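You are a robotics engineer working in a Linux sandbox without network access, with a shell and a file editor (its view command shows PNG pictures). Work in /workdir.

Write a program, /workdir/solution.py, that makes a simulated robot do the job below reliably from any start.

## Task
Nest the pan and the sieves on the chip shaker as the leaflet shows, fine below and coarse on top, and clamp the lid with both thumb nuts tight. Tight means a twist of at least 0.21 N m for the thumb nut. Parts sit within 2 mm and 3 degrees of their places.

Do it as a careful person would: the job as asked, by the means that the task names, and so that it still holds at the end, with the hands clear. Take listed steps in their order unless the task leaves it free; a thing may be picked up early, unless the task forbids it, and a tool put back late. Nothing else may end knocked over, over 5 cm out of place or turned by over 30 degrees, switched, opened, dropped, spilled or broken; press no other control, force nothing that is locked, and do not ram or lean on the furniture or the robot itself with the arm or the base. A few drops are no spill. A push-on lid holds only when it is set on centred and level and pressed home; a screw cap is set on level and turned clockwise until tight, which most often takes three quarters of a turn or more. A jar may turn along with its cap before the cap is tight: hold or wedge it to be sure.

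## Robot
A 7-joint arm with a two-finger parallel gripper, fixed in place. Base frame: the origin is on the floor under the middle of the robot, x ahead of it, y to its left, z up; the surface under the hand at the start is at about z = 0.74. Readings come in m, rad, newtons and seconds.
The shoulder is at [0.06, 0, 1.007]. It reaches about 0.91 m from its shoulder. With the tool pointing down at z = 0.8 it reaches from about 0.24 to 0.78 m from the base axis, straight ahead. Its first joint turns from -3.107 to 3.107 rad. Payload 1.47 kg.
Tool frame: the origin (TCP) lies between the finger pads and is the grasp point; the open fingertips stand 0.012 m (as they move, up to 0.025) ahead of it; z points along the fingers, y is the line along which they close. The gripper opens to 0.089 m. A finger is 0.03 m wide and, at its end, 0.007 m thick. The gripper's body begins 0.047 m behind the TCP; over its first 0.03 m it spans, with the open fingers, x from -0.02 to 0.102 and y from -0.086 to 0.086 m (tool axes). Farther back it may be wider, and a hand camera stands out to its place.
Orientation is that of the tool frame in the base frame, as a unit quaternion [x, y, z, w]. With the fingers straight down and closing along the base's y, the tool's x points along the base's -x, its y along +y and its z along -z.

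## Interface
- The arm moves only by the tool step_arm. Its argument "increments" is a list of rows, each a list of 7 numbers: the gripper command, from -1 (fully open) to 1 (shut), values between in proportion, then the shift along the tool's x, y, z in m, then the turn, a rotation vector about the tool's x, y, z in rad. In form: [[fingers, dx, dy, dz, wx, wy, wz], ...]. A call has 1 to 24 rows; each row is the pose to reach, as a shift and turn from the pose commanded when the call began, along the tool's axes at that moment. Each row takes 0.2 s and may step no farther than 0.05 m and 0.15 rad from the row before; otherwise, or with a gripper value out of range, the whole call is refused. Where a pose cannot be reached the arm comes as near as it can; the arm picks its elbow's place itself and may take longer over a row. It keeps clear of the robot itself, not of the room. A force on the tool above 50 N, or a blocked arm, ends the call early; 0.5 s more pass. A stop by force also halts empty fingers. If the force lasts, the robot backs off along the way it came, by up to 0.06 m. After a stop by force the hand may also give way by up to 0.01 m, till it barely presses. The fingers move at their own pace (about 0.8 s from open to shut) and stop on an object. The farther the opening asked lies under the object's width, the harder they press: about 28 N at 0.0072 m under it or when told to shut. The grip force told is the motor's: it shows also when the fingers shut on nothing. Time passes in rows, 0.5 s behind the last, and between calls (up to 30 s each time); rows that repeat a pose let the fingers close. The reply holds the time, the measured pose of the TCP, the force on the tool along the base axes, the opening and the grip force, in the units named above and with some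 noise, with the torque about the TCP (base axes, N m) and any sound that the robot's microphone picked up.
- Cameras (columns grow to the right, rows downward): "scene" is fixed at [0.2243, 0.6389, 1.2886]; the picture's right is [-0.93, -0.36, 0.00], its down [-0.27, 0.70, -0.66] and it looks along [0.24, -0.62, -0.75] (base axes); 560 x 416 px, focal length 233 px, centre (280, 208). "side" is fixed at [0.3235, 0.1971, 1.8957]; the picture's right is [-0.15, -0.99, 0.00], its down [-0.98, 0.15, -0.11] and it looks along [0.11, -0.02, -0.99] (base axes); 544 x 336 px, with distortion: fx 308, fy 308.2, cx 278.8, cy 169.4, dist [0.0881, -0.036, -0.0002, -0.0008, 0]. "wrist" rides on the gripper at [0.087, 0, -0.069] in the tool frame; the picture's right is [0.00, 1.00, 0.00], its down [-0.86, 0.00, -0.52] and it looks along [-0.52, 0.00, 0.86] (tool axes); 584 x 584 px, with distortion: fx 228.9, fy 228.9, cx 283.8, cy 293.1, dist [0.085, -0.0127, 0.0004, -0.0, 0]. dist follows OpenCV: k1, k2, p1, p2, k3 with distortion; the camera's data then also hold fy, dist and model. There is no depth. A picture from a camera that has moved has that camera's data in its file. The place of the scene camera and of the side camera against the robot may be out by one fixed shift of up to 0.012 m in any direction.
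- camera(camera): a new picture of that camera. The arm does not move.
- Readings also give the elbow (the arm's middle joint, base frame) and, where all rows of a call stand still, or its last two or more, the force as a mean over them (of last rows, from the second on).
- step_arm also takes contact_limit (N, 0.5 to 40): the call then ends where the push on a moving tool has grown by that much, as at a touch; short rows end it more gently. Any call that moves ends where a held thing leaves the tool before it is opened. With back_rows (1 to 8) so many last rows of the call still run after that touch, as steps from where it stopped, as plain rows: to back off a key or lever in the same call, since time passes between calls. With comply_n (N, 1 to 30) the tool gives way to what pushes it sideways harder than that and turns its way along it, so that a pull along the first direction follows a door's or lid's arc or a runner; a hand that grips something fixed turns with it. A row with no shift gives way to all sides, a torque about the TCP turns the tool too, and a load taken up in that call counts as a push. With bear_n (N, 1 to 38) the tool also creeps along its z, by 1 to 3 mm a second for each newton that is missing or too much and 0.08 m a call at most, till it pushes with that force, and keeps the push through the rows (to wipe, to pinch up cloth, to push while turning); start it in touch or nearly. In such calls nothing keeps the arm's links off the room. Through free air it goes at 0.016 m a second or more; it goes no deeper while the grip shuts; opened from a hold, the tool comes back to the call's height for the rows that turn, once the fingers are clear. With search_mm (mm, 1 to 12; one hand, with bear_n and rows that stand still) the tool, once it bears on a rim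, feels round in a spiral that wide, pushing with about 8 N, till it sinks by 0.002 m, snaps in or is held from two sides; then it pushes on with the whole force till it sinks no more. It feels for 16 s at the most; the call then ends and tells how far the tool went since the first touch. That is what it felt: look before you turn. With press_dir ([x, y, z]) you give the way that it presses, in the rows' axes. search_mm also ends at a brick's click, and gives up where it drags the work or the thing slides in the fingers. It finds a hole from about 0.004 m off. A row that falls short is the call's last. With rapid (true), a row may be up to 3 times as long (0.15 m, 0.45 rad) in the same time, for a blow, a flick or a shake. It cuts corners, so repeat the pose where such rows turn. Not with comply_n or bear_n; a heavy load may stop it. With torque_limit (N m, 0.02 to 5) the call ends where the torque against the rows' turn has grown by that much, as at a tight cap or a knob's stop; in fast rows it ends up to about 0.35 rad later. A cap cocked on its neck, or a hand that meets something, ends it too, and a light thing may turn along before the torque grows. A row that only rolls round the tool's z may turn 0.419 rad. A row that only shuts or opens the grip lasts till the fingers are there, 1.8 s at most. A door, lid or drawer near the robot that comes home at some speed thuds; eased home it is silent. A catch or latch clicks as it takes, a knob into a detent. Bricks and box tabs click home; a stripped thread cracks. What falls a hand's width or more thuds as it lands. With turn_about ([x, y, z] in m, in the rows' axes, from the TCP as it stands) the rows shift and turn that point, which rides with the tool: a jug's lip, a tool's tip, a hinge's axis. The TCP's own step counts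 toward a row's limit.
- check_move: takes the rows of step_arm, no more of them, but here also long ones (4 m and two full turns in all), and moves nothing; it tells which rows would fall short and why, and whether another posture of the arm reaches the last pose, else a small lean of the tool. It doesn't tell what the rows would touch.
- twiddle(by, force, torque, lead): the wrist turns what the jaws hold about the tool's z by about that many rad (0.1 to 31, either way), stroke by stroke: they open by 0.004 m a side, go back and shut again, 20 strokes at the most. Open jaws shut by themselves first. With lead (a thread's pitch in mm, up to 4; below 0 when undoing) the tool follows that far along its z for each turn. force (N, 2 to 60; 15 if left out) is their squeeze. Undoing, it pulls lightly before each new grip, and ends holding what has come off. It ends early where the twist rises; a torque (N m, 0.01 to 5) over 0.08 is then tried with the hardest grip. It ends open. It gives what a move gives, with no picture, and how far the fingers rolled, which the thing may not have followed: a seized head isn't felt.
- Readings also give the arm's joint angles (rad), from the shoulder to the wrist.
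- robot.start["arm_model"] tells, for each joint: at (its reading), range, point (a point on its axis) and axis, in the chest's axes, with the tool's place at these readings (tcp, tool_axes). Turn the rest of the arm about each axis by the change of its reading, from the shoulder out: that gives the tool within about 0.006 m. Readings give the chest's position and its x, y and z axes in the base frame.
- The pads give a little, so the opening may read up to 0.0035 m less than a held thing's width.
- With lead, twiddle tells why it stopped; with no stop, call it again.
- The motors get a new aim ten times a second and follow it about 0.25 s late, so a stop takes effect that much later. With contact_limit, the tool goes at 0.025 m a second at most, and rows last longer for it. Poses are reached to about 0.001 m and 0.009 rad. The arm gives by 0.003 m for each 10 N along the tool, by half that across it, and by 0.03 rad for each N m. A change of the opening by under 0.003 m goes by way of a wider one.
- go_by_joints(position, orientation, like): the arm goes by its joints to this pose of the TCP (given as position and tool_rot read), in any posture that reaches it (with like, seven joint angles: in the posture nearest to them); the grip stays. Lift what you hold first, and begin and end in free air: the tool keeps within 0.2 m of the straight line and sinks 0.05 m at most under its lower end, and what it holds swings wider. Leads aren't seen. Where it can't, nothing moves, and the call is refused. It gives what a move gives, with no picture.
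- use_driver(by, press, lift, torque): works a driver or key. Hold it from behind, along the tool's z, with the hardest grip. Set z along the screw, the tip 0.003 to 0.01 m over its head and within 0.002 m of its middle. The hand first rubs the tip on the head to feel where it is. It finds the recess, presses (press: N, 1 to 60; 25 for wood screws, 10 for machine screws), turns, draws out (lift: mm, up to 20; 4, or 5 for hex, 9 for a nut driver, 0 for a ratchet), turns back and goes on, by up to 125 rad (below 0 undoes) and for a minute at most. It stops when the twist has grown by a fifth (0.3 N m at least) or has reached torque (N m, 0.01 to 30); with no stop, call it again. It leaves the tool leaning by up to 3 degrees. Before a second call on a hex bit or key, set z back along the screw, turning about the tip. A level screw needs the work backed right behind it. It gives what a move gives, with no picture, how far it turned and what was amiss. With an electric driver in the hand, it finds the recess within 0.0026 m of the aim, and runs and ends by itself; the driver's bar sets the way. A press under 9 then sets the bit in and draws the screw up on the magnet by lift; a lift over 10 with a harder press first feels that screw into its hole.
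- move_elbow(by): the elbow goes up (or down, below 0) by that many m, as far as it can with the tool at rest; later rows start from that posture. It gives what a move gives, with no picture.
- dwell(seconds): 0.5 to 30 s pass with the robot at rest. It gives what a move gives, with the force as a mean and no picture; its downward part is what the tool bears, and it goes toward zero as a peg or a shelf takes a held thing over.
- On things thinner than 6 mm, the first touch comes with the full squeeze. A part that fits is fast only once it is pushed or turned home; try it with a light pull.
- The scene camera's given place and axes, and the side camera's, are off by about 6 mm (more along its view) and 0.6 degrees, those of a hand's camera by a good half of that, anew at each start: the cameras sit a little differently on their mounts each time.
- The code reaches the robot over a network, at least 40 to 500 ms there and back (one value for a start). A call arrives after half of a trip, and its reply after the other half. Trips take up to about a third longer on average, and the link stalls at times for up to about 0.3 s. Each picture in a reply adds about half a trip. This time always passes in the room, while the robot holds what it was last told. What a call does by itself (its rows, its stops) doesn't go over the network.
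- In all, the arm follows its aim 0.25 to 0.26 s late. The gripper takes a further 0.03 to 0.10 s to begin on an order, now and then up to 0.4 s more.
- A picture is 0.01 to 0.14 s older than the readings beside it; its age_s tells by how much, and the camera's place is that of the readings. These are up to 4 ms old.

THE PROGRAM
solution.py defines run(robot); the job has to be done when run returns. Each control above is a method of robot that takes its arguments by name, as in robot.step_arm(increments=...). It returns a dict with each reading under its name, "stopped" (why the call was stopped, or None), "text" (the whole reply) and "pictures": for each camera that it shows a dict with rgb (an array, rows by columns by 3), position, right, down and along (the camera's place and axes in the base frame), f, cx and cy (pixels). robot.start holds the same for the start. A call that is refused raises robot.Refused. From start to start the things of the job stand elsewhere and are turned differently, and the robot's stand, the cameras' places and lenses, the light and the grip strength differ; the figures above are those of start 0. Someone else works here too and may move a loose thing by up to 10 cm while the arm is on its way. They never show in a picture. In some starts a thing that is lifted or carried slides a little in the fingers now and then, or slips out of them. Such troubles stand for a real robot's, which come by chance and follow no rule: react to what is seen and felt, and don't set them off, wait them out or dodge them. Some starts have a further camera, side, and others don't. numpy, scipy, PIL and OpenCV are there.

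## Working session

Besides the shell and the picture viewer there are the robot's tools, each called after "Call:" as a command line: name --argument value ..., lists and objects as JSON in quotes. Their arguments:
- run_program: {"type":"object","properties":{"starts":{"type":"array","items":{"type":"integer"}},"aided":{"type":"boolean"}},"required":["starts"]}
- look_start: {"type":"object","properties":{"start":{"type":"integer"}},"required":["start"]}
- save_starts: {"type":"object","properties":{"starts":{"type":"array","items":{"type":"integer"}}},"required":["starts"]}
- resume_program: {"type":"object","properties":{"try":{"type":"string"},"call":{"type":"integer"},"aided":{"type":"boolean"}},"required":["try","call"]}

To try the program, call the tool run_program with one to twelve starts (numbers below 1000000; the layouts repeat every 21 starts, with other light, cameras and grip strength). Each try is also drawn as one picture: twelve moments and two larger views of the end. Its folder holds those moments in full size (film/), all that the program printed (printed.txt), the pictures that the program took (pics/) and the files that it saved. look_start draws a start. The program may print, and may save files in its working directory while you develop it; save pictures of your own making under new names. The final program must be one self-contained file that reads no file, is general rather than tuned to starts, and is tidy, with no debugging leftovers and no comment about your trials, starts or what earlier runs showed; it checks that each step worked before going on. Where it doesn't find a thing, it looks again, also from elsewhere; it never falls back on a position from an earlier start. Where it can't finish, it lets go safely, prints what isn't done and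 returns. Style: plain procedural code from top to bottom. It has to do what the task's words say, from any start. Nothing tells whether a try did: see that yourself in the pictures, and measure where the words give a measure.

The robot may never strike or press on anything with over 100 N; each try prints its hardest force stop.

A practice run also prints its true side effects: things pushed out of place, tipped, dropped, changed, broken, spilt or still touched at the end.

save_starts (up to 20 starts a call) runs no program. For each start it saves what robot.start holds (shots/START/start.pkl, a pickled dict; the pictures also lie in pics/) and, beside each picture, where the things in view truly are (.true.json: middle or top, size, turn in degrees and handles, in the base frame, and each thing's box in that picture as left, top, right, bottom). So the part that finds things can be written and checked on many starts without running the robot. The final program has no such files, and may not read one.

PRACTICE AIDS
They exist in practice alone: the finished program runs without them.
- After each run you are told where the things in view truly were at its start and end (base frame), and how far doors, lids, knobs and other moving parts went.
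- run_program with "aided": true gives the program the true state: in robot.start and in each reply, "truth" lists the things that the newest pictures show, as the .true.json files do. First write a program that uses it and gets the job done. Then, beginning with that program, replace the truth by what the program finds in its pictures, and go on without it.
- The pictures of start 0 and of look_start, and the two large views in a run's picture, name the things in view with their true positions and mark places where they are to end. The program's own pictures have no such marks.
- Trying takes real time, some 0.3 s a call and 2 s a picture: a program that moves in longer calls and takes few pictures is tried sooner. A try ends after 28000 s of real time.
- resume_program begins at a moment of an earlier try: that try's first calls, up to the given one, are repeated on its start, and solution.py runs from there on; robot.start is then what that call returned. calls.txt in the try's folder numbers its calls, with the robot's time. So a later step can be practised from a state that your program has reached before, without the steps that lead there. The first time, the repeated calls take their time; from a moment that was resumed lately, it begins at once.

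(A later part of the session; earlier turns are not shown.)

```bash
cd /workdir; ls; cat build.sh; wc -l src/* dev/*; cat src/p1_base.py
```

```text
__pycache__
build.sh
dev
pics
runs
shots
solution.py
src
src_bak_014
start0
t1.py
t10.py
t11.py
t12.py
t13.py
t14.py
t15.py
t16.py
t17.py
t18.py
t19.py
t2.py
t20.py
t21.py
t3.py
t4.py
t5.py
t6.py
t7.py
t8.py
t9.py
tr.sh
#!/bin/bash
cd /workdir
cat src/p*.py > solution.py
if [ "$1" != final ]; then echo -e "\n\n_best_fit_plain = best_fit" >> solution.py; cat dev/debug.py >> solution.py; [ -n "$2" ] && cat "$2" >> solution.py; fi
python3 -m py_compile solution.py && echo built
  190 src/p1_base.py
  274 src/p2_vision.py
  227 src/p3_plan.py
  491 src/p4_act.py
   76 src/p5_setup.py
   80 dev/debug.py
   23 dev/ex1.py
   54 dev/ex10.py
   53 dev/ex11.py
   32 dev/ex2.py
   31 dev/ex3.py
   29 dev/ex4.py
   11 dev/ex5.py
   24 dev/ex6.py
   19 dev/ex7.py
   14 dev/ex8.py
   44 dev/ex9.py
   96 dev/lib.py
   51 dev/util.py
  128 dev/vis0.py
 1947 total
"""Nest the pan and the sieves on the chip shaker, put the lid on and tighten both thumb nuts.

Lengths are in m, angles in rad. A pose is a 4 x 4 matrix in the base frame; the frame of a
thing has its origin in the middle of its underside and z along its axis.
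"""
import itertools
import re
from types import SimpleNamespace

import cv2
import numpy as np
from scipy.spatial.transform import Rotation

# The parts, bottom to top, and their dimensions.
BOWLS = ('pan', 'fine sieve', 'medium sieve', 'coarse sieve')
PARTS = (*BOWLS, 'lid', 'nut', 'nut')
BOWL_R, BOWL_WALL, BOWL_H, SKIRT = 0.051, 0.003, 0.042, 0.008
BASE_L, BASE_W, BASE_H = 0.100, 0.070, 0.046
RING_IN, RING_OUT, RING_H = 0.048, 0.054, 0.054
ROD_X, ROD_R, ROD_H = 0.072, 0.0037, 0.207
LID_R, LID_H, BAR_L, BAR_W, BAR_H, HOLE_R = 0.053, 0.003, 0.088, 0.014, 0.006, 0.0053
KNOB_R, KNOB_H = 0.012, 0.030
NUT_R, NUT_H, BOSS_H, NUT_HOLE, LEAD_IN, PITCH = 0.015, 0.016, 0.006, 0.0044, 0.004, 0.00125
STACK_H = BASE_H + 4 * (BOWL_H - SKIRT) + SKIRT
TABLE_Z = 0.74

FULL_GAP = 0.089
X, Y, Z = np.eye(3)

S = SimpleNamespace()


class Failed(Exception):
    """A step cannot be finished."""


class Lost(Exception):
    """The part is not, or no longer, in the fingers."""


# ---------------------------------------------------------------- geometry

def frame(position=(0, 0, 0), axes=np.eye(3)):
    pose = np.eye(4)
    pose[:3, :3], pose[:3, 3] = axes, position
    return pose


def turn(rotvec):
    return frame(axes=cv2.Rodrigues(np.asarray(rotvec, float))[0])


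def upright(position, yaw=0.0):
    return frame(position) @ turn(yaw * Z)


def raised(pose, height):
    return frame(height * Z) @ pose


def inverse(pose):
    return frame(-pose[:3, 3] @ pose[:3, :3], pose[:3, :3].T)


def place(pose, points):
    return points @ np.swapaxes(pose[..., :3, :3], -1, -2) + pose[..., None, :3, 3]


def rotvec_of(pose):
    return Rotation.from_matrix(pose[..., :3, :3]).as_rotvec()


def yaw_of(pose):
    return np.arctan2(pose[1, 0] - pose[0, 1], pose[0, 0] + pose[1, 1])


def tilt_of(pose):
    return np.arccos(min(abs(pose[2, 2]), 1.0))


def apart(a, b):
    """Horizontal distance between two poses."""
    return np.linalg.norm(a[:2, 3] - b[:2, 3])


def wrap(angle, period=2 * np.pi):
    return (angle + period / 2) % period - period / 2


def nudged(pose, by):
    """The pose shifted by by[:3] and turned by by[3:], both in its own axes."""
    return pose @ frame(by[:3]) @ turn(by[3:])


def tip_reach(gap):
    """How far the fingertips stand ahead of the TCP."""
    return 0.025 - 0.013 * (max(gap, 0) / FULL_GAP) ** 1.7


def hand_boxes(gap):
    """The hand as boxes (low corner, high corner) in the tool frame; fingers come first."""
    half, tip = gap / 2, tip_reach(gap)
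    boxes = []
    for width, inner, outer, back, front in ((0.016, half, half + 0.008, 0.024, 0.0),
                                             (0.016, half, half + 0.020, 0.062, 0.018),
                                             (0.020, half / 2, half + 0.044, 0.100, 0.055)):
        boxes.append([(-width, inner, tip - back), (width, outer, tip - front)])
        boxes.append([(-width, -outer, tip - back), (width, -inner, tip - front)])
    boxes += [[(-0.027, -0.055, -0.090), (0.027, 0.055, -0.047)],
              [(-0.058, -0.055, -0.290), (0.040, 0.055, -0.085)],
              [(0.030, -0.008, -0.135), (0.085, 0.008, -0.075)],
              [(0.068, -0.014, -0.095), (0.104, 0.014, -0.055)]]
    return np.array(boxes)


def corners(box):
    return np.array(list(itertools.product(*box.T)))


# ---------------------------------------------------------------- the things' edges

def circle(radius, z, count, x=0.0):
    """Edges are arrays of rows: a point, then the edge's direction there."""
    angle = (np.arange(count) + 0.5) * 2 * np.pi / count
    cos, sin, zero = np.cos(angle), np.sin(angle), np.zeros(count)
    return np.column_stack([x + radius * cos, radius * sin, zero + z, -sin, cos, zero])


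def line(start, end, count):
    start, span = np.asarray(start, float), np.subtract(end, start)
    points = start + span * ((np.arange(count) + 0.5) / count)[:, None]
    return np.hstack([points, np.tile(span / np.linalg.norm(span), (count, 1))])


def polygon(vertices, spacing):
    ends = zip(vertices, np.roll(vertices, -1, axis=0))
    return np.vstack([line(a, b, max(2, int(np.linalg.norm(b - a) / spacing))) for a, b in ends])


def rectangle(x, y, z, spacing):
    return polygon(np.array([(x, -y, z), (x, y, z), (-x, y, z), (-x, -y, z)]), spacing)


def facing(edges, eye):
    """The part of an anticlockwise level outline whose wall is seen from the eye."""
    sight = eye - edges[:, :3]
    outward = np.cross(edges[:, 3:], Z)
    return edges[(sight * outward).sum(1) > 0.1 * np.linalg.norm(sight, axis=1)]


def flanks(radius, low, high, count, eye, x=0.0):
    """The two outline edges of an upright cylinder."""
    across = np.cross(eye - x * X, Z)
    across *= radius / (np.linalg.norm(across) + 1e-9)
    feet = (x * X + across, x * X - across)
    return np.vstack([line(foot + low * Z, foot + high * Z, count) for foot in feet])


def unhidden(edges, eye, radius, low, high):
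    """The edges that are not behind an upright cylinder on the axis."""
    points = edges[:, :3]
    seen = np.ones(len(points), bool)
    for z in np.linspace(low, high, 12):
        share = (z - points[:, 2]) / (eye[2] - points[:, 2])
        crossing = points[:, :2] + share[:, None] * (eye[:2] - points[:, :2])
        seen &= (share < 0) | (np.linalg.norm(crossing, axis=1) > radius)
    return edges[seen]


def outline(kind, eye):
    """The edges of a thing that show from the eye, all in its own frame; a closed shaker shows its lid."""
    if kind in BOWLS:
        return np.vstack([circle(BOWL_R, BOWL_H, 72), circle(BOWL_R - BOWL_WALL, BOWL_H, 72),
                          facing(circle(BOWL_R, SKIRT, 48), eye)])
    if kind == 'nut':
        top, bottom = (polygon(circle(NUT_R, z, 12)[:, :3], 0.002) for z in (NUT_H, BOSS_H))
        return np.vstack([top, facing(bottom, eye), circle(NUT_HOLE, NUT_H, 16)])
    if kind == 'lid':
        disc = circle(LID_R, LID_H, 60)
        flat = np.vstack([disc[np.abs(disc[:, 1]) > BAR_W + 0.003], rectangle(BAR_L, BAR_W, BAR_H, 0.006),
                          circle(HOLE_R, BAR_H, 16, ROD_X), circle(HOLE_R, BAR_H, 16, -ROD_X)])
        return np.vstack([unhidden(flat, eye, KNOB_R + 0.001, BAR_H, KNOB_H), circle(KNOB_R, KNOB_H - 0.001, 16),
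                          flanks(KNOB_R, BAR_H, KNOB_H - 0.002, 4, eye)])
    if S.lid is not None:
        edges = outline('lid', place(inverse(S.lid), eye[None])[0])
        return np.hstack([place(S.lid, edges[:, :3]), edges[:, 3:] @ S.lid[:3, :3].T])
    edges = [rectangle(BASE_L, BASE_W, BASE_H, 0.012), circle(RING_IN, RING_H, 60), circle(RING_OUT, RING_H, 60)]
    for x in (ROD_X, -ROD_X):
        edges += [flanks(ROD_R, RING_H, ROD_H - 0.003, 20, eye, x), circle(ROD_R, ROD_H, 8, x)]
    return unhidden(np.vstack(edges), eye, BOWL_R + 0.001, RING_H + 0.001, S.stack) if S.stack else np.vstack(edges)
```

```bash
cd /workdir; cat src/p2_vision.py
```

```text
# ---------------------------------------------------------------- pictures

def camera_axes(picture):
    return Rotation.from_matrix(np.column_stack([picture['right'], picture['down'], picture['along']])).as_matrix()


def slopes_of(image):
    """Squared colour gradients as two channels, with the doubled angle, so that an edge's sign does not count."""
    dx, dy = (cv2.Sobel(image, -1, *order) / 8 for order in ((1, 0), (0, 1)))
    return np.dstack([(dx * dx - dy * dy).sum(2), (2 * dx * dy).sum(2)])


def make_view(picture, reading):
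    """A wrist picture with the hand's pose, its edge strengths and where the hand hides the room."""
    rgb = picture['rgb'].astype(np.float32)
    view = SimpleNamespace(
        hand=frame(reading['position'], camera_axes(picture) @ S.told_axes.T),
        focal=np.array([picture['f'], picture.get('fy', picture['f'])]),
        centre=np.array([picture['cx'], picture['cy']]) - 0.5,
        dist=np.array(picture.get('dist', np.zeros(5))),
        colour=cv2.GaussianBlur(rgb, (0, 0), 0.6) + 4,
        image=cv2.GaussianBlur(16 * np.sqrt(rgb + 4), (0, 0), 0.6),
        gap=reading['finger_gap'], rings={})
    view.slopes = slopes_of(view.image)
    view.open = np.zeros(rgb.shape[:2], np.uint8)
    view.open[4:-4, 4:-4] = 1
    for box in hand_boxes(reading['finger_gap'])[:7]:
        pixels = project(view, place(view.hand, corners(box)))
        cv2.fillConvexPoly(view.open, cv2.convexHull(pixels.round().astype(np.int32)), 0)
    view.open[int(project(view, place(view.hand, np.array([[0.027, 0, -0.047]])))[0, 1]):] = 0
    return view


def hide_load(view):
    """Mark where the held part hides the room."""
    points = 1.04 * outline(S.held, Z)[:, :3]
    points = np.vstack([points, points * (1, 1, 0)])
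    for piece in (points[np.linalg.norm(points[:, :2], axis=1) < 0.056], points[np.abs(points[:, 1]) < 0.016]):
        pixels = project(view, place(view.hand @ S.load, piece))
        cv2.fillConvexPoly(view.open, cv2.convexHull(pixels.round().astype(np.int32)), 0)


def project(view, points):
    camera = view.hand @ S.mount
    local = (points - camera[:3, 3]) @ camera[:3, :3]
    x, y = (np.clip(local[..., i] / np.maximum(local[..., 2], 1e-3), -2, 2) for i in (0, 1))
    k1, k2, p1, p2, k3 = view.dist
    r2 = x * x + y * y
    scale = 1 + r2 * (k1 + r2 * (k2 + r2 * k3))
    return view.centre + view.focal * np.stack([x * scale + 2 * p1 * x * y + p2 * (r2 + 2 * x * x),
                                                y * scale + 2 * p2 * x * y + p1 * (r2 + 2 * y * y)], -1)


def sample(image, pixels, method=cv2.INTER_LINEAR):
    pixels = np.atleast_3d(pixels if pixels.ndim > 2 else pixels[None]).astype(np.float32)
    return cv2.remap(image, pixels[..., 0], pixels[..., 1], method)


def edges_in(view, kind, pose):
    return outline(kind, (inverse(pose) @ view.hand @ S.mount)[:3, 3])


def trace(view, edges, poses):
    """Pixels, normals in the picture and visibility of a thing's edges at one or many poses."""
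    points = place(poses, edges[:, :3])
    pixels = project(view, points)
    along = project(view, place(poses, edges[:, :3] + 1e-4 * edges[:, 3:])) - pixels
    normals = along[..., ::-1] * (1, -1) / (np.linalg.norm(along, axis=-1, keepdims=True) + 1e-12)
    seen = sample(view.open, pixels, cv2.INTER_NEAREST).reshape(pixels.shape[:-1]) > 0
    if view.gap > 0.02:
        seen |= (np.abs(place(inverse(view.hand), points) - 0.015 * Z) < (0.025, view.gap / 2 + 0.001, 0.025)).all(-1)
    return pixels, normals, seen


def evidence(views, kind, poses, blur=0.0):
    """For each pose, from 0 to 1: how much of the thing's outline the pictures show there."""
    total, count = 0, 0
    for view in views:
        edges = edges_in(view, kind, poses[len(poses) // 2])
        slopes = cv2.GaussianBlur(view.slopes, (0, 0), blur) if blur else view.slopes
        pixels, normals, seen = trace(view, edges[::2] if blur else edges, poses)
        slope, (nx, ny) = sample(slopes, pixels), np.moveaxis(normals, -1, 0)
        strength = np.sqrt(np.maximum(slope[..., 0] * (nx * nx - ny * ny) + slope[..., 1] * 2 * nx * ny, 0))
        total = total + (seen * strength / (strength + 6)).sum(1)
        count = count + seen.sum(1)
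    return total / np.maximum(count, 0.4 * seen.shape[1])


def match_edges(view, kind, pose, reach):
    """The picture's edges within reach pixels of the outline: model points, pixels, normals."""
    edges = edges_in(view, kind, pose)
    pixels, normals, seen = trace(view, edges, pose)
    steps = np.arange(-reach - 1, reach + 1.01, 0.25)
    across = pixels[:, None] + steps[:, None] * normals[:, None]
    sideways = normals[:, None, ::-1] * (1, -1)
    profile = sum(sample(view.image, across + k * sideways, cv2.INTER_CUBIC) for k in (-1, 0, 1)) / 3
    slope = np.linalg.norm(profile[:, 4:] - profile[:, :-4], axis=2)
    before, middle, after, steps = slope[:, :-2], slope[:, 1:-1], slope[:, 2:], steps[3:-3]
    merit = (middle > before) * (middle >= after) * np.sqrt(middle) * np.exp(-0.5 * (steps / (0.6 * reach)) ** 2)
    best = np.arange(len(edges)), merit.argmax(1)
    bend = np.minimum(before[best] - 2 * middle[best] + after[best], -1e-6)
    offset = steps[best[1]] + 0.125 * (before[best] - after[best]) / bend
    good = seen & (merit[best] > 0) & (middle[best] > 3)
    return edges[good, :3], (pixels + offset[:, None] * normals)[good], normals[good]


def linearise(view, pose, matches):
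    """Misfit of the matches in pixels, and its rates for a nudge of the thing and of the camera."""
    points, pixels, normals = matches
    world, camera = place(pose, points), view.hand @ S.mount
    here = project(view, world)
    pull = np.column_stack([((project(view, world + 1e-5 * axis) - here) * normals).sum(1) for axis in (X, Y, Z)]) / 1e-5
    on_thing, on_camera = pull @ pose[:3, :3], -pull @ camera[:3, :3]
    return (((here - pixels) * normals).sum(1), np.hstack([on_thing, np.cross(points, on_thing)]),
            np.hstack([on_camera, np.cross(place(inverse(camera), world), on_camera)]))


def solve(misfit, rates, slack, scale):
    """The change that best removes the misfit, with little heed to outliers; slack is its likely size."""
    rates, change = rates * slack, np.zeros(len(slack))
    for width in scale * np.geomspace(6, 1, 10):
        weighted = rates.T / (1 + ((misfit + rates @ change) / width) ** 2)
        change = -np.linalg.solve(weighted @ rates + 0.1 * np.eye(len(slack)), weighted @ misfit)
    return change * slack


# How freely a fit may shift and turn a thing along its own axes.
LEVEL = np.array([0.005, 0.005, 0, 0, 0, 0.1])
UPRIGHT = np.array([0.005, 0.005, 0.005, 0, 0, 0.1])
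FREE = np.array([0.005, 0.005, 0.005, 0.1, 0.1, 0.1])


def refine(views, kind, pose, slack=LEVEL, reaches=(3, 2, 1.5, 1.5)):
    """Fit the pose to the edges, to a fraction of a pixel."""
    for reach in reaches:
        misfits, rates, _ = zip(*(linearise(view, pose, match_edges(view, kind, pose, reach)) for view in views))
        pose = nudged(pose, solve(np.concatenate(misfits), np.vstack(rates), slack, reach / 5))
    return pose


def best_fit(views, kind, guesses, slack=LEVEL, tries=5):
    """Refine the most likely of the guessed poses; gives the best pose and its evidence."""
    rough = np.concatenate([evidence(views, kind, guesses[i:i + 2000], 1.2) for i in range(0, len(guesses), 2000)])
    fits = np.array([refine(views, kind, guesses[i], slack) for i in np.argsort(-rough)[:tries]])
    scores = [evidence(views, kind, fit[None])[0] for fit in fits]
    return fits[np.argmax(scores)], max(scores)


def spread(pose, *ranges):
    """The pose nudged by all combinations of the values given for x, y, z and the three turns."""
    changes = np.array(list(itertools.product(*ranges)), float)
    poses = np.tile(np.eye(4), (len(changes), 1, 1))
    poses[:, :3, :3], poses[:, :3, 3] = Rotation.from_rotvec(changes[:, 3:]).as_matrix(), changes[:, :3]
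    return pose @ poses


def span(reach, step):
    return np.arange(-round(reach / step), round(reach / step) + 1) * step


# ---------------------------------------------------------------- finding things

SEEN = 0.48

# Red and blue, each over green, of the bowls' walls.
HUES = ((1.06, 0.95), (0.80, 0.77), (0.85, 1.33), (1.9, 0.89))


def rings(view, radius, height, count):
    """Places on the table over which the picture shows a level ring of this radius at this height."""
    cell = 0.002 if radius < 0.02 else 0.003
    camera = (view.hand @ S.mount)[:3, 3]
    offsets = span(min(0.7, 2.0 * (camera[2] - S.table)), cell)
    grid = np.dstack([*np.meshgrid(camera[0] + offsets, camera[1] + offsets), np.full([len(offsets)] * 2, S.table + height)])
    pixels = project(view, grid)
    slopes = slopes_of(sample(view.image, pixels))
    slopes *= (sample(view.open, pixels, cv2.INTER_NEAREST) / (np.linalg.norm(slopes, axis=2) + 40))[..., None]
    xs, ys = np.meshgrid(*[span(radius + 4 * cell, cell)] * 2)
    ring = np.exp(-0.5 * ((np.hypot(xs, ys) - radius) / cell) ** 2)
    response = sum(cv2.filter2D(slopes[..., i], -1, ring * wave(2 * np.arctan2(ys, xs)) / ring.sum())
                   for i, wave in enumerate((np.cos, np.sin)))
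    peaks = (response == cv2.dilate(response, np.ones((9, 9)))) & (response > 0.17)
    peaks &= np.linalg.norm(grid[..., :2] - S.shoulder[:2], axis=2) > 0.15
    return [upright(spot - height * Z) for spot in grid[peaks][np.argsort(-response[peaks])[:count]]]


def showing(views, kind, pose):
    """The views that have most of the thing in them, nearest first."""
    views = [v for v in views if trace(v, edges_in(v, kind, pose), pose)[2].mean() > 0.55]
    return sorted(views, key=lambda v: np.linalg.norm((v.hand @ S.mount - pose)[:3, 3]))


def fit_near(views, kind, pose, reach, yaws=(0,)):
    """The best pose on the table within reach of this one, and its evidence."""
    offsets = span(reach, 0.002 if kind == 'nut' else 0.003)
    return best_fit(views, kind, spread(pose, offsets, offsets, [0], [0], [0], yaws), tries=3)


def colours_on(view, pose, radius, height):
    """The colours along a level circle on the thing's axis, where it is not hidden by the hand."""
    pixels = project(view, place(pose, circle(radius, height, 36)[:, :3]))
    colours = sample(view.colour, pixels)[sample(view.open, pixels, cv2.INTER_NEAREST) > 0]
    return colours if len(colours) else np.ones((1, 3))


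def colour_share(view, kind, pose):
    """How much of the thing, if it is at this pose, has the right colour in the picture."""
    if kind == 'nut':
        red, green, blue = np.vstack([colours_on(view, pose, 0.0095, NUT_H), colours_on(view, pose, 0.012, 0.011)]).T
        return np.mean((blue < 0.8 * green) & (red > 0.95 * green))
    if kind == 'lid':
        knob, plate = np.median(colours_on(view, pose, 0.006, KNOB_H), axis=0), colours_on(view, pose, 0.04, LID_H)
        return np.mean((knob.sum() < 0.85 * plate.sum(1)) & (np.ptp(np.log(plate), axis=1) < 0.25))
    if kind == 'shaker' and S.lid is not None:
        return colour_share(view, 'lid', pose @ S.lid)
    if kind == 'shaker':
        red, green, blue = colours_on(view, pose, 0.064, BASE_H).T
        return np.mean((np.abs(red / green - 0.94) < 0.14) & (np.abs(blue / green - 1) < 0.17))
    wall = colours_on(view, pose, BOWL_R - BOWL_WALL / 2, BOWL_H - 0.007)
    hues = np.linalg.norm(np.log(wall[:, None, ::2] / wall[:, None, 1:2] / np.array(HUES)), axis=2).argmin(1)
    dark = wall.sum(1) < 0.8 * np.median(view.colour[::8, ::8].sum(2))
    return np.mean((hues == BOWLS.index(kind)) & (dark | (kind != 'pan')))


def sighting(view, kind, spot):
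    """The pose of a thing of this kind at about this spot and its evidence, if the picture shows one."""
    yaws = {'nut': span(0.17, 0.17), 'lid': span(np.pi / 2, 0.05), 'shaker': span(np.pi / 2, 0.05)}.get(kind, [0])
    if colour_share(view, kind, spot) > 0.4 and showing([view], kind, spot):
        pose, score = fit_near([view], kind, spot, 0.003, yaws)
        if score > {'nut': 0.68, 'shaker': 0.52}.get(kind, 0.61) and colour_share(view, kind, pose) > 0.6:
            return score, pose
    return None


def find(views, kind):
    """The poses of the things of a kind that stand on the table in these views, surest first."""
    ring = {'nut': (NUT_R, NUT_H), 'lid': (LID_R, LID_H),
            'shaker': (BOWL_R, max(S.stack, RING_H))}.get(kind, (BOWL_R - BOWL_WALL / 2, BOWL_H))
    found = []
    for view in views:
        if ring not in view.rings:
            view.rings[ring] = rings(view, *ring, 12)
        spots = [spot for spot in view.rings[ring] if kind == 'shaker' or S.shaker is None or apart(spot, S.shaker) > 0.075]
        found += filter(None, (sighting(view, kind, spot) for spot in spots))
    votes = [sum(score - SEEN for score, other in found if apart(pose, other) < 0.02) + score / 100 for score, pose in found]
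    poses = []
    for index in np.argsort(votes)[::-1]:
        if all(apart(found[index][1], other) > (0.025 if kind == 'nut' else 0.09) for other in poses):
            poses.append(found[index][1])
    return poses


def calibrate(views, things):
    """Fit the camera's mount, the table's height and the things' poses to all views together."""
    poses = [pose for _, pose in things]
    slack = np.concatenate([[0.005] * 6, [0.005], np.tile([0.005, 0.005, 0.1], len(poses))])
    for first in (True, False, False, False):
        misfits, rates = [], []
        for index, ((kind, _), pose) in enumerate(zip(things, poses)):
            for view in showing(views, kind, pose):
                local, score = fit_near([view], kind, pose, 0.012) if first else (pose, 1)
                if score > SEEN:
                    misfit, by_thing, by_camera = linearise(view, pose, match_edges(view, kind, local, 1.5))
                    rows = np.zeros((len(misfit), len(slack)))
                    rows[:, :6], rows[:, 6] = by_camera, by_thing[:, 2]
                    rows[:, 7 + 3 * index:10 + 3 * index] = by_thing[:, [0, 1, 5]]
                    misfits.append(misfit)
                    rates.append(rows)
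        change = solve(np.concatenate(misfits), np.vstack(rates), slack, 1.0 if first else 0.3)
        S.mount, S.table = nudged(S.mount, change[:6]), S.table + change[6]
        poses = [nudged(pose, (x, y, change[6], 0, 0, yaw)) for pose, (x, y, yaw) in zip(poses, change[7:].reshape(-1, 3))]
    return poses
```

```bash
cd /workdir; cat src/p3_plan.py
```

```text
# ---------------------------------------------------------------- the arm's reach and room

DOWN = frame(axes=np.diag([1.0, -1.0, -1.0]))
CARRY = 0.29
NUT_LEANS = (0, 0.1, 0.2, 0.3, 0.4, 0.5, 0.6)


def arm(joints):
    """For rows of joint angles: the tool's poses, the joints' centres and their axes."""
    moved = np.tile(np.eye(4), (len(joints), 1, 1))
    centres, axes = [], []
    for point, axis, angle in zip(S.points, S.axes, (joints - S.at).T):
        centres.append(place(moved, point[None])[:, 0])
        axes.append(moved[:, :3, :3] @ axis)
        step = np.tile(np.eye(4), (len(joints), 1, 1))
        step[:, :3, :3] = Rotation.from_rotvec(angle[:, None] * axis).as_matrix()
        step[:, :3, 3] = point - step[:, :3, :3] @ point
        moved = moved @ step
    return moved @ S.tool_at, np.stack(centres, 1), np.stack(axes, 1)


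def bearing(pose):
    return np.arctan2(pose[..., 1, 3] - S.shoulder[1], pose[..., 0, 3] - S.shoulder[0])


def postures(poses):
    """Joint angles with the elbow straight up for each pose, and the reach to spare (below 0: out of reach)."""
    joints = np.tile([0, 0.4, 0, 1.5, 0, 1.2, 0], (len(poses), 1))
    joints[:, 0] = bearing(poses)
    joints[:, 6] = wrap(joints[:, 0] - np.arctan2(poses[:, 1, 0] + poses[:, 0, 1], poses[:, 0, 0] - poses[:, 1, 1]))
    used = [0, 1, 3, 4, 5, 6]
    for _ in range(25):
        tools, centres, axes = arm(joints)
        twist = Rotation.from_matrix(poses[:, :3, :3] @ tools[:, :3, :3].swapaxes(1, 2)).as_rotvec()
        error = np.hstack([poses[:, :3, 3] - tools[:, :3, 3], 0.3 * twist])
        rates = np.concatenate([np.cross(axes, tools[:, None, :3, 3] - centres), 0.3 * axes], 2)[:, used]
        step = np.linalg.solve(rates @ rates.swapaxes(1, 2) + 2e-4 * np.eye(6), rates @ error[..., None])[..., 0]
        joints[:, used] += np.clip(step, -0.25, 0.25)
        joints[:, 3] = np.maximum(joints[:, 3], 0.1)
    inside = ((joints > S.limits[:, 0] + 0.1) & (joints < S.limits[:, 1] - 0.1)).all(1) & (np.abs(joints[:, 6]) < 2.6)
    spare = S.arm_length - 0.010 - np.linalg.norm(centres[:, 5] - S.shoulder, axis=1)
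    return joints, np.where(inside & (np.linalg.norm(error, axis=1) < 0.001), spare, -1)


def obstacles(without=None, stack=True):
    """Points on the shaker and on the loose parts; the part at the pose 'without' is left out."""
    fixed = [rectangle(BASE_L, BASE_W, BASE_H, 0.008)]
    fixed += [circle(ROD_R, z, 4, x) for x in (ROD_X, -ROD_X) for z in np.linspace(BASE_H, ROD_H, 20)]
    if stack:
        fixed += [circle(RING_OUT, z, 36) for z in np.arange(max(S.stack, RING_H), BASE_H, -0.015)]
    if S.lid is not None:
        fixed += [circle(radius, STACK_H + KNOB_H, 12, x) for radius, x in ((KNOB_R, 0), (NUT_R, ROD_X), (NUT_R, -ROD_X))
                  if stack or x == 0]
    cloud = [place(S.shaker, np.vstack(fixed)[:, :3])]
    for kind, pose in S.loose:
        if without is None or apart(pose, without) > 0.012:
            cloud.append(place(pose, outline(kind, Z)[::2, :3]))
    return np.vstack(cloud)


def room(joints, gap, cloud, load=None):
    """The least distance from the hand, its load and the arm to the cloud and the table, over rows of joints."""
    tools, centres, axes = arm(joints)
    boxes = hand_boxes(gap)
    if load is not None:
        boxes = np.concatenate([boxes, load[None]])
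    local = ((cloud - tools[:, None, :3, 3]) @ tools[:, :3, :3])[:, :, None]
    least = np.linalg.norm(np.maximum(np.maximum(boxes[:, 0] - local, local - boxes[:, 1]), 0), axis=3).min()
    least = min(least, place(tools, np.vstack([corners(box) for box in boxes[2:]]))[..., 2].min() - S.table)
    shoulder, elbow, wrist = centres[:, 1], centres[:, 3], centres[:, 5]
    fork = wrist - 0.055 * axes[:, 5]
    for start, end, radius in ((shoulder, elbow, 0.06), (elbow, wrist, 0.048), (fork, fork - 0.12 * axes[:, 4], 0.045)):
        offset, link = cloud - start[:, None], (end - start)[:, None]
        share = np.clip((offset * link).sum(2) / (link * link).sum(2), 0, 1)
        least = min(least, np.linalg.norm(offset - share[..., None] * link, axis=2).min() - radius)
    return least


def leaned(pose, height, lean):
    """The pose at this height over the table, with the fingers swung away from the robot by lean."""
    angle = bearing(pose)
    axes = turn(lean * np.array([np.sin(angle), -np.cos(angle), 0]))[:3, :3] @ pose[:3, :3]
    return frame((pose[0, 3], pose[1, 3], S.table + height), axes)


def approach(finals, costs, gaps, rise, cloud):
    """The best way down to one of the final tool poses: from carrying height by way of a pose just above it."""
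    leans = (0, 0.08, 0.16, 0.24, 0.32, 0.4)
    poses = np.array([[final, raised(final, rise)] + [leaned(final, CARRY, lean) for lean in leans] for final in finals])
    joints, spare = postures(poses.reshape(-1, 4, 4))
    joints, spare = joints.reshape(len(finals), -1, 7), spare.reshape(len(finals), -1)
    least = spare[:, :2].min(1)
    costs = costs + 0.05 * joints[:, 0, 6] ** 2 + 20 * np.maximum(0.015 - least, 0)
    best = None
    for i in np.argsort(costs):
        if best and costs[i] > best.cost:
            break
        if least[i] < 0 or spare[i, 2:].max() < 0:
            continue
        top = 2 + np.argmax(spare[i, 2:] >= 0)
        path = np.vstack([np.linspace(joints[i, 0], joints[i, 1], 3), np.linspace(joints[i, 1], joints[i, top], 8)[1:]])
        clear = room(path, gaps[i], cloud)
        cost = costs[i] + 100 * max(0.015 - clear, 0)
        if clear > 0.003 and (not best or cost < best.cost):
            best = SimpleNamespace(final=poses[i, 0], hover=poses[i, top], gap=gaps[i], cost=cost, clear=clear, index=i)
    return best


# ---------------------------------------------------------------- grips

def rim_grip(side):
    """The tool's pose in a bowl's frame, pinching its wall."""
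    return frame((0, side * (BOWL_R - BOWL_WALL / 2), BOWL_H + 0.002)) @ DOWN


def knob_grip(floor, lean):
    """The tool's pose around an upright knob or nut, the pads' lower corner just above floor."""
    tip = (0.02 * lean + 0.015 * (np.cos(lean) - 1), 0, floor + 0.015 * np.sin(lean))
    return frame(tip) @ DOWN @ turn(lean * Y) @ frame(-tip_reach(0.028) * Z)


def nut_grip(lean):
    return knob_grip(0.003, lean)


def grips(kind, goal):
    """The ways to hold a part, best first: cost and the tool's pose in the part's frame."""
    if kind in BOWLS:
        return [(0, rim_grip(side)) for side in (1, -1)]
    if kind == 'nut':
        return [(4 * lean, nut_grip(lean)) for lean in NUT_LEANS]
    return sorted(((4 * lean + np.cos(yaw) ** 2, turn(yaw * Z) @ knob_grip(0.011, lean))
                   for lean in (0, 0.1, 0.2, 0.3, 0.4) for yaw in np.arange(12) * np.pi / 12), key=lambda grip: grip[0])


def alike(kind, pose):
    """The poses in which the part stands just the same."""
    count = {'lid': 2, 'nut': 12}.get(kind, 24)
    return [pose @ turn(2 * np.pi * k / count * Z) for k in range(count)]


def open_gap(kind):
    return 0.03 if kind in BOWLS else 0.048


def way_to_take(kind, pose, grip):
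    """A far bowl is pinched with the hand leaning in over it; it then swings into line with the pads."""
    leans = (0, 0.1, 0.2, 0.3, 0.4, 0.5, 0.6, 0.7) if kind in BOWLS else (0,)
    options = [(same @ grip @ turn(-np.sign(grip[1, 3]) * lean * X), 3 * lean, open_gap(kind) + 0.04 * lean)
               for lean in leans for same in alike(kind, pose)]
    finals, costs, gaps = map(np.array, zip(*options))
    return approach(finals, costs, gaps, 0.055, obstacles(pose, stack=not on_shaker(pose)))


def on_shaker(pose):
    return apart(pose, S.shaker) < 0.08


def way_to_put(kind, goal, grip):
    """A nut is brought to its rod with the hand turned back as far as it goes, ready to screw."""
    goals = alike(kind, goal)
    costs = np.zeros(len(goals))
    if kind == 'nut' and on_shaker(goal):
        high, low = turning_range(goal, grip)
        if high - low < 1.2:
            return None
        costs = np.linspace(0, 0.6, 6)
        goals = [upright(goal[:3, 3], high - cost * (high - low)) for cost in costs]
    gaps = np.full(len(goals), open_gap(kind))
    return approach(np.array(goals) @ grip, costs, gaps, 0.03, obstacles(stack=not on_shaker(goal)))


def choose_grip(kind, pose, goal):
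    """The way to take the part, with a grip that also lets it be put at its goal; None if there is none."""
    best = None
    for cost, grip in grips(kind, goal):
        if best and cost > best.cost - 0.2:
            break
        put = way_to_put(kind, goal, grip)
        take = put and way_to_take(kind, pose, grip)
        if take and (not best or cost + put.cost + take.cost < best.cost):
            best = take
            best.cost, best.grip = cost + put.cost + take.cost, grip
    return best


def turning_range(nut, grip):
    """The widest range of yaws, highest first, in which the hand can turn the nut with this grip."""
    yaws = bearing(nut) + span(1.9, 0.1) - yaw_of(grip @ DOWN)
    cloud = obstacles(stack=False)
    joints, spare = postures(np.array([upright(nut[:3, 3], yaw) @ grip for yaw in yaws]))
    good = [more > 0.004 and room(row[None], open_gap('nut'), cloud) > 0.004 for row, more in zip(joints, spare)]
    runs = [list(run) for ok, run in itertools.groupby(range(len(yaws)), key=good.__getitem__) if ok]
    run = max(runs, key=len, default=[0])
    return yaws[run[-1]], yaws[run[0]]


def turning_grip(nut):
    """The most upright grip that leaves room for good strokes, and its range of yaws."""
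    for lean in NUT_LEANS:
        high, low = turning_range(nut, nut_grip(lean))
        if high - low > 1.65:
            return nut_grip(lean), high, low
    raise Failed('the hand cannot turn the nut where it is')


def goal_of(step):
    """Where the part of this step belongs; a nut's goal is where it starts on its rod."""
    if step < 4:
        return raised(S.shaker, BASE_H + step * (BOWL_H - SKIRT))
    if step == 4:
        return raised(S.shaker, STACK_H)
    return S.shaker @ frame((ROD_X if step == 5 else -ROD_X, 0, ROD_H - LEAD_IN))


def free_spot():
    """A clear place within easy reach, among the places where the parts stood and so on the table."""
    cloud = obstacles()[:, :2]
    spots = np.array([a + share * (b - a) for a, b in itertools.combinations(S.on_table, 2)
                      for share in np.linspace(0, 1, 13)])
    clear = np.linalg.norm(spots[:, None] - cloud, axis=2).min(1)
    out = np.linalg.norm(spots - S.shoulder[:2], axis=1)
    from_shaker = np.linalg.norm(spots - S.shaker[:2, 3], axis=1)
    merit = np.minimum(clear, 0.12) - np.maximum(np.abs(out - 0.48) - 0.1, 0) - np.maximum(0.22 - from_shaker, 0)
    return upright((*spots[np.argmax(merit)], S.table))
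```

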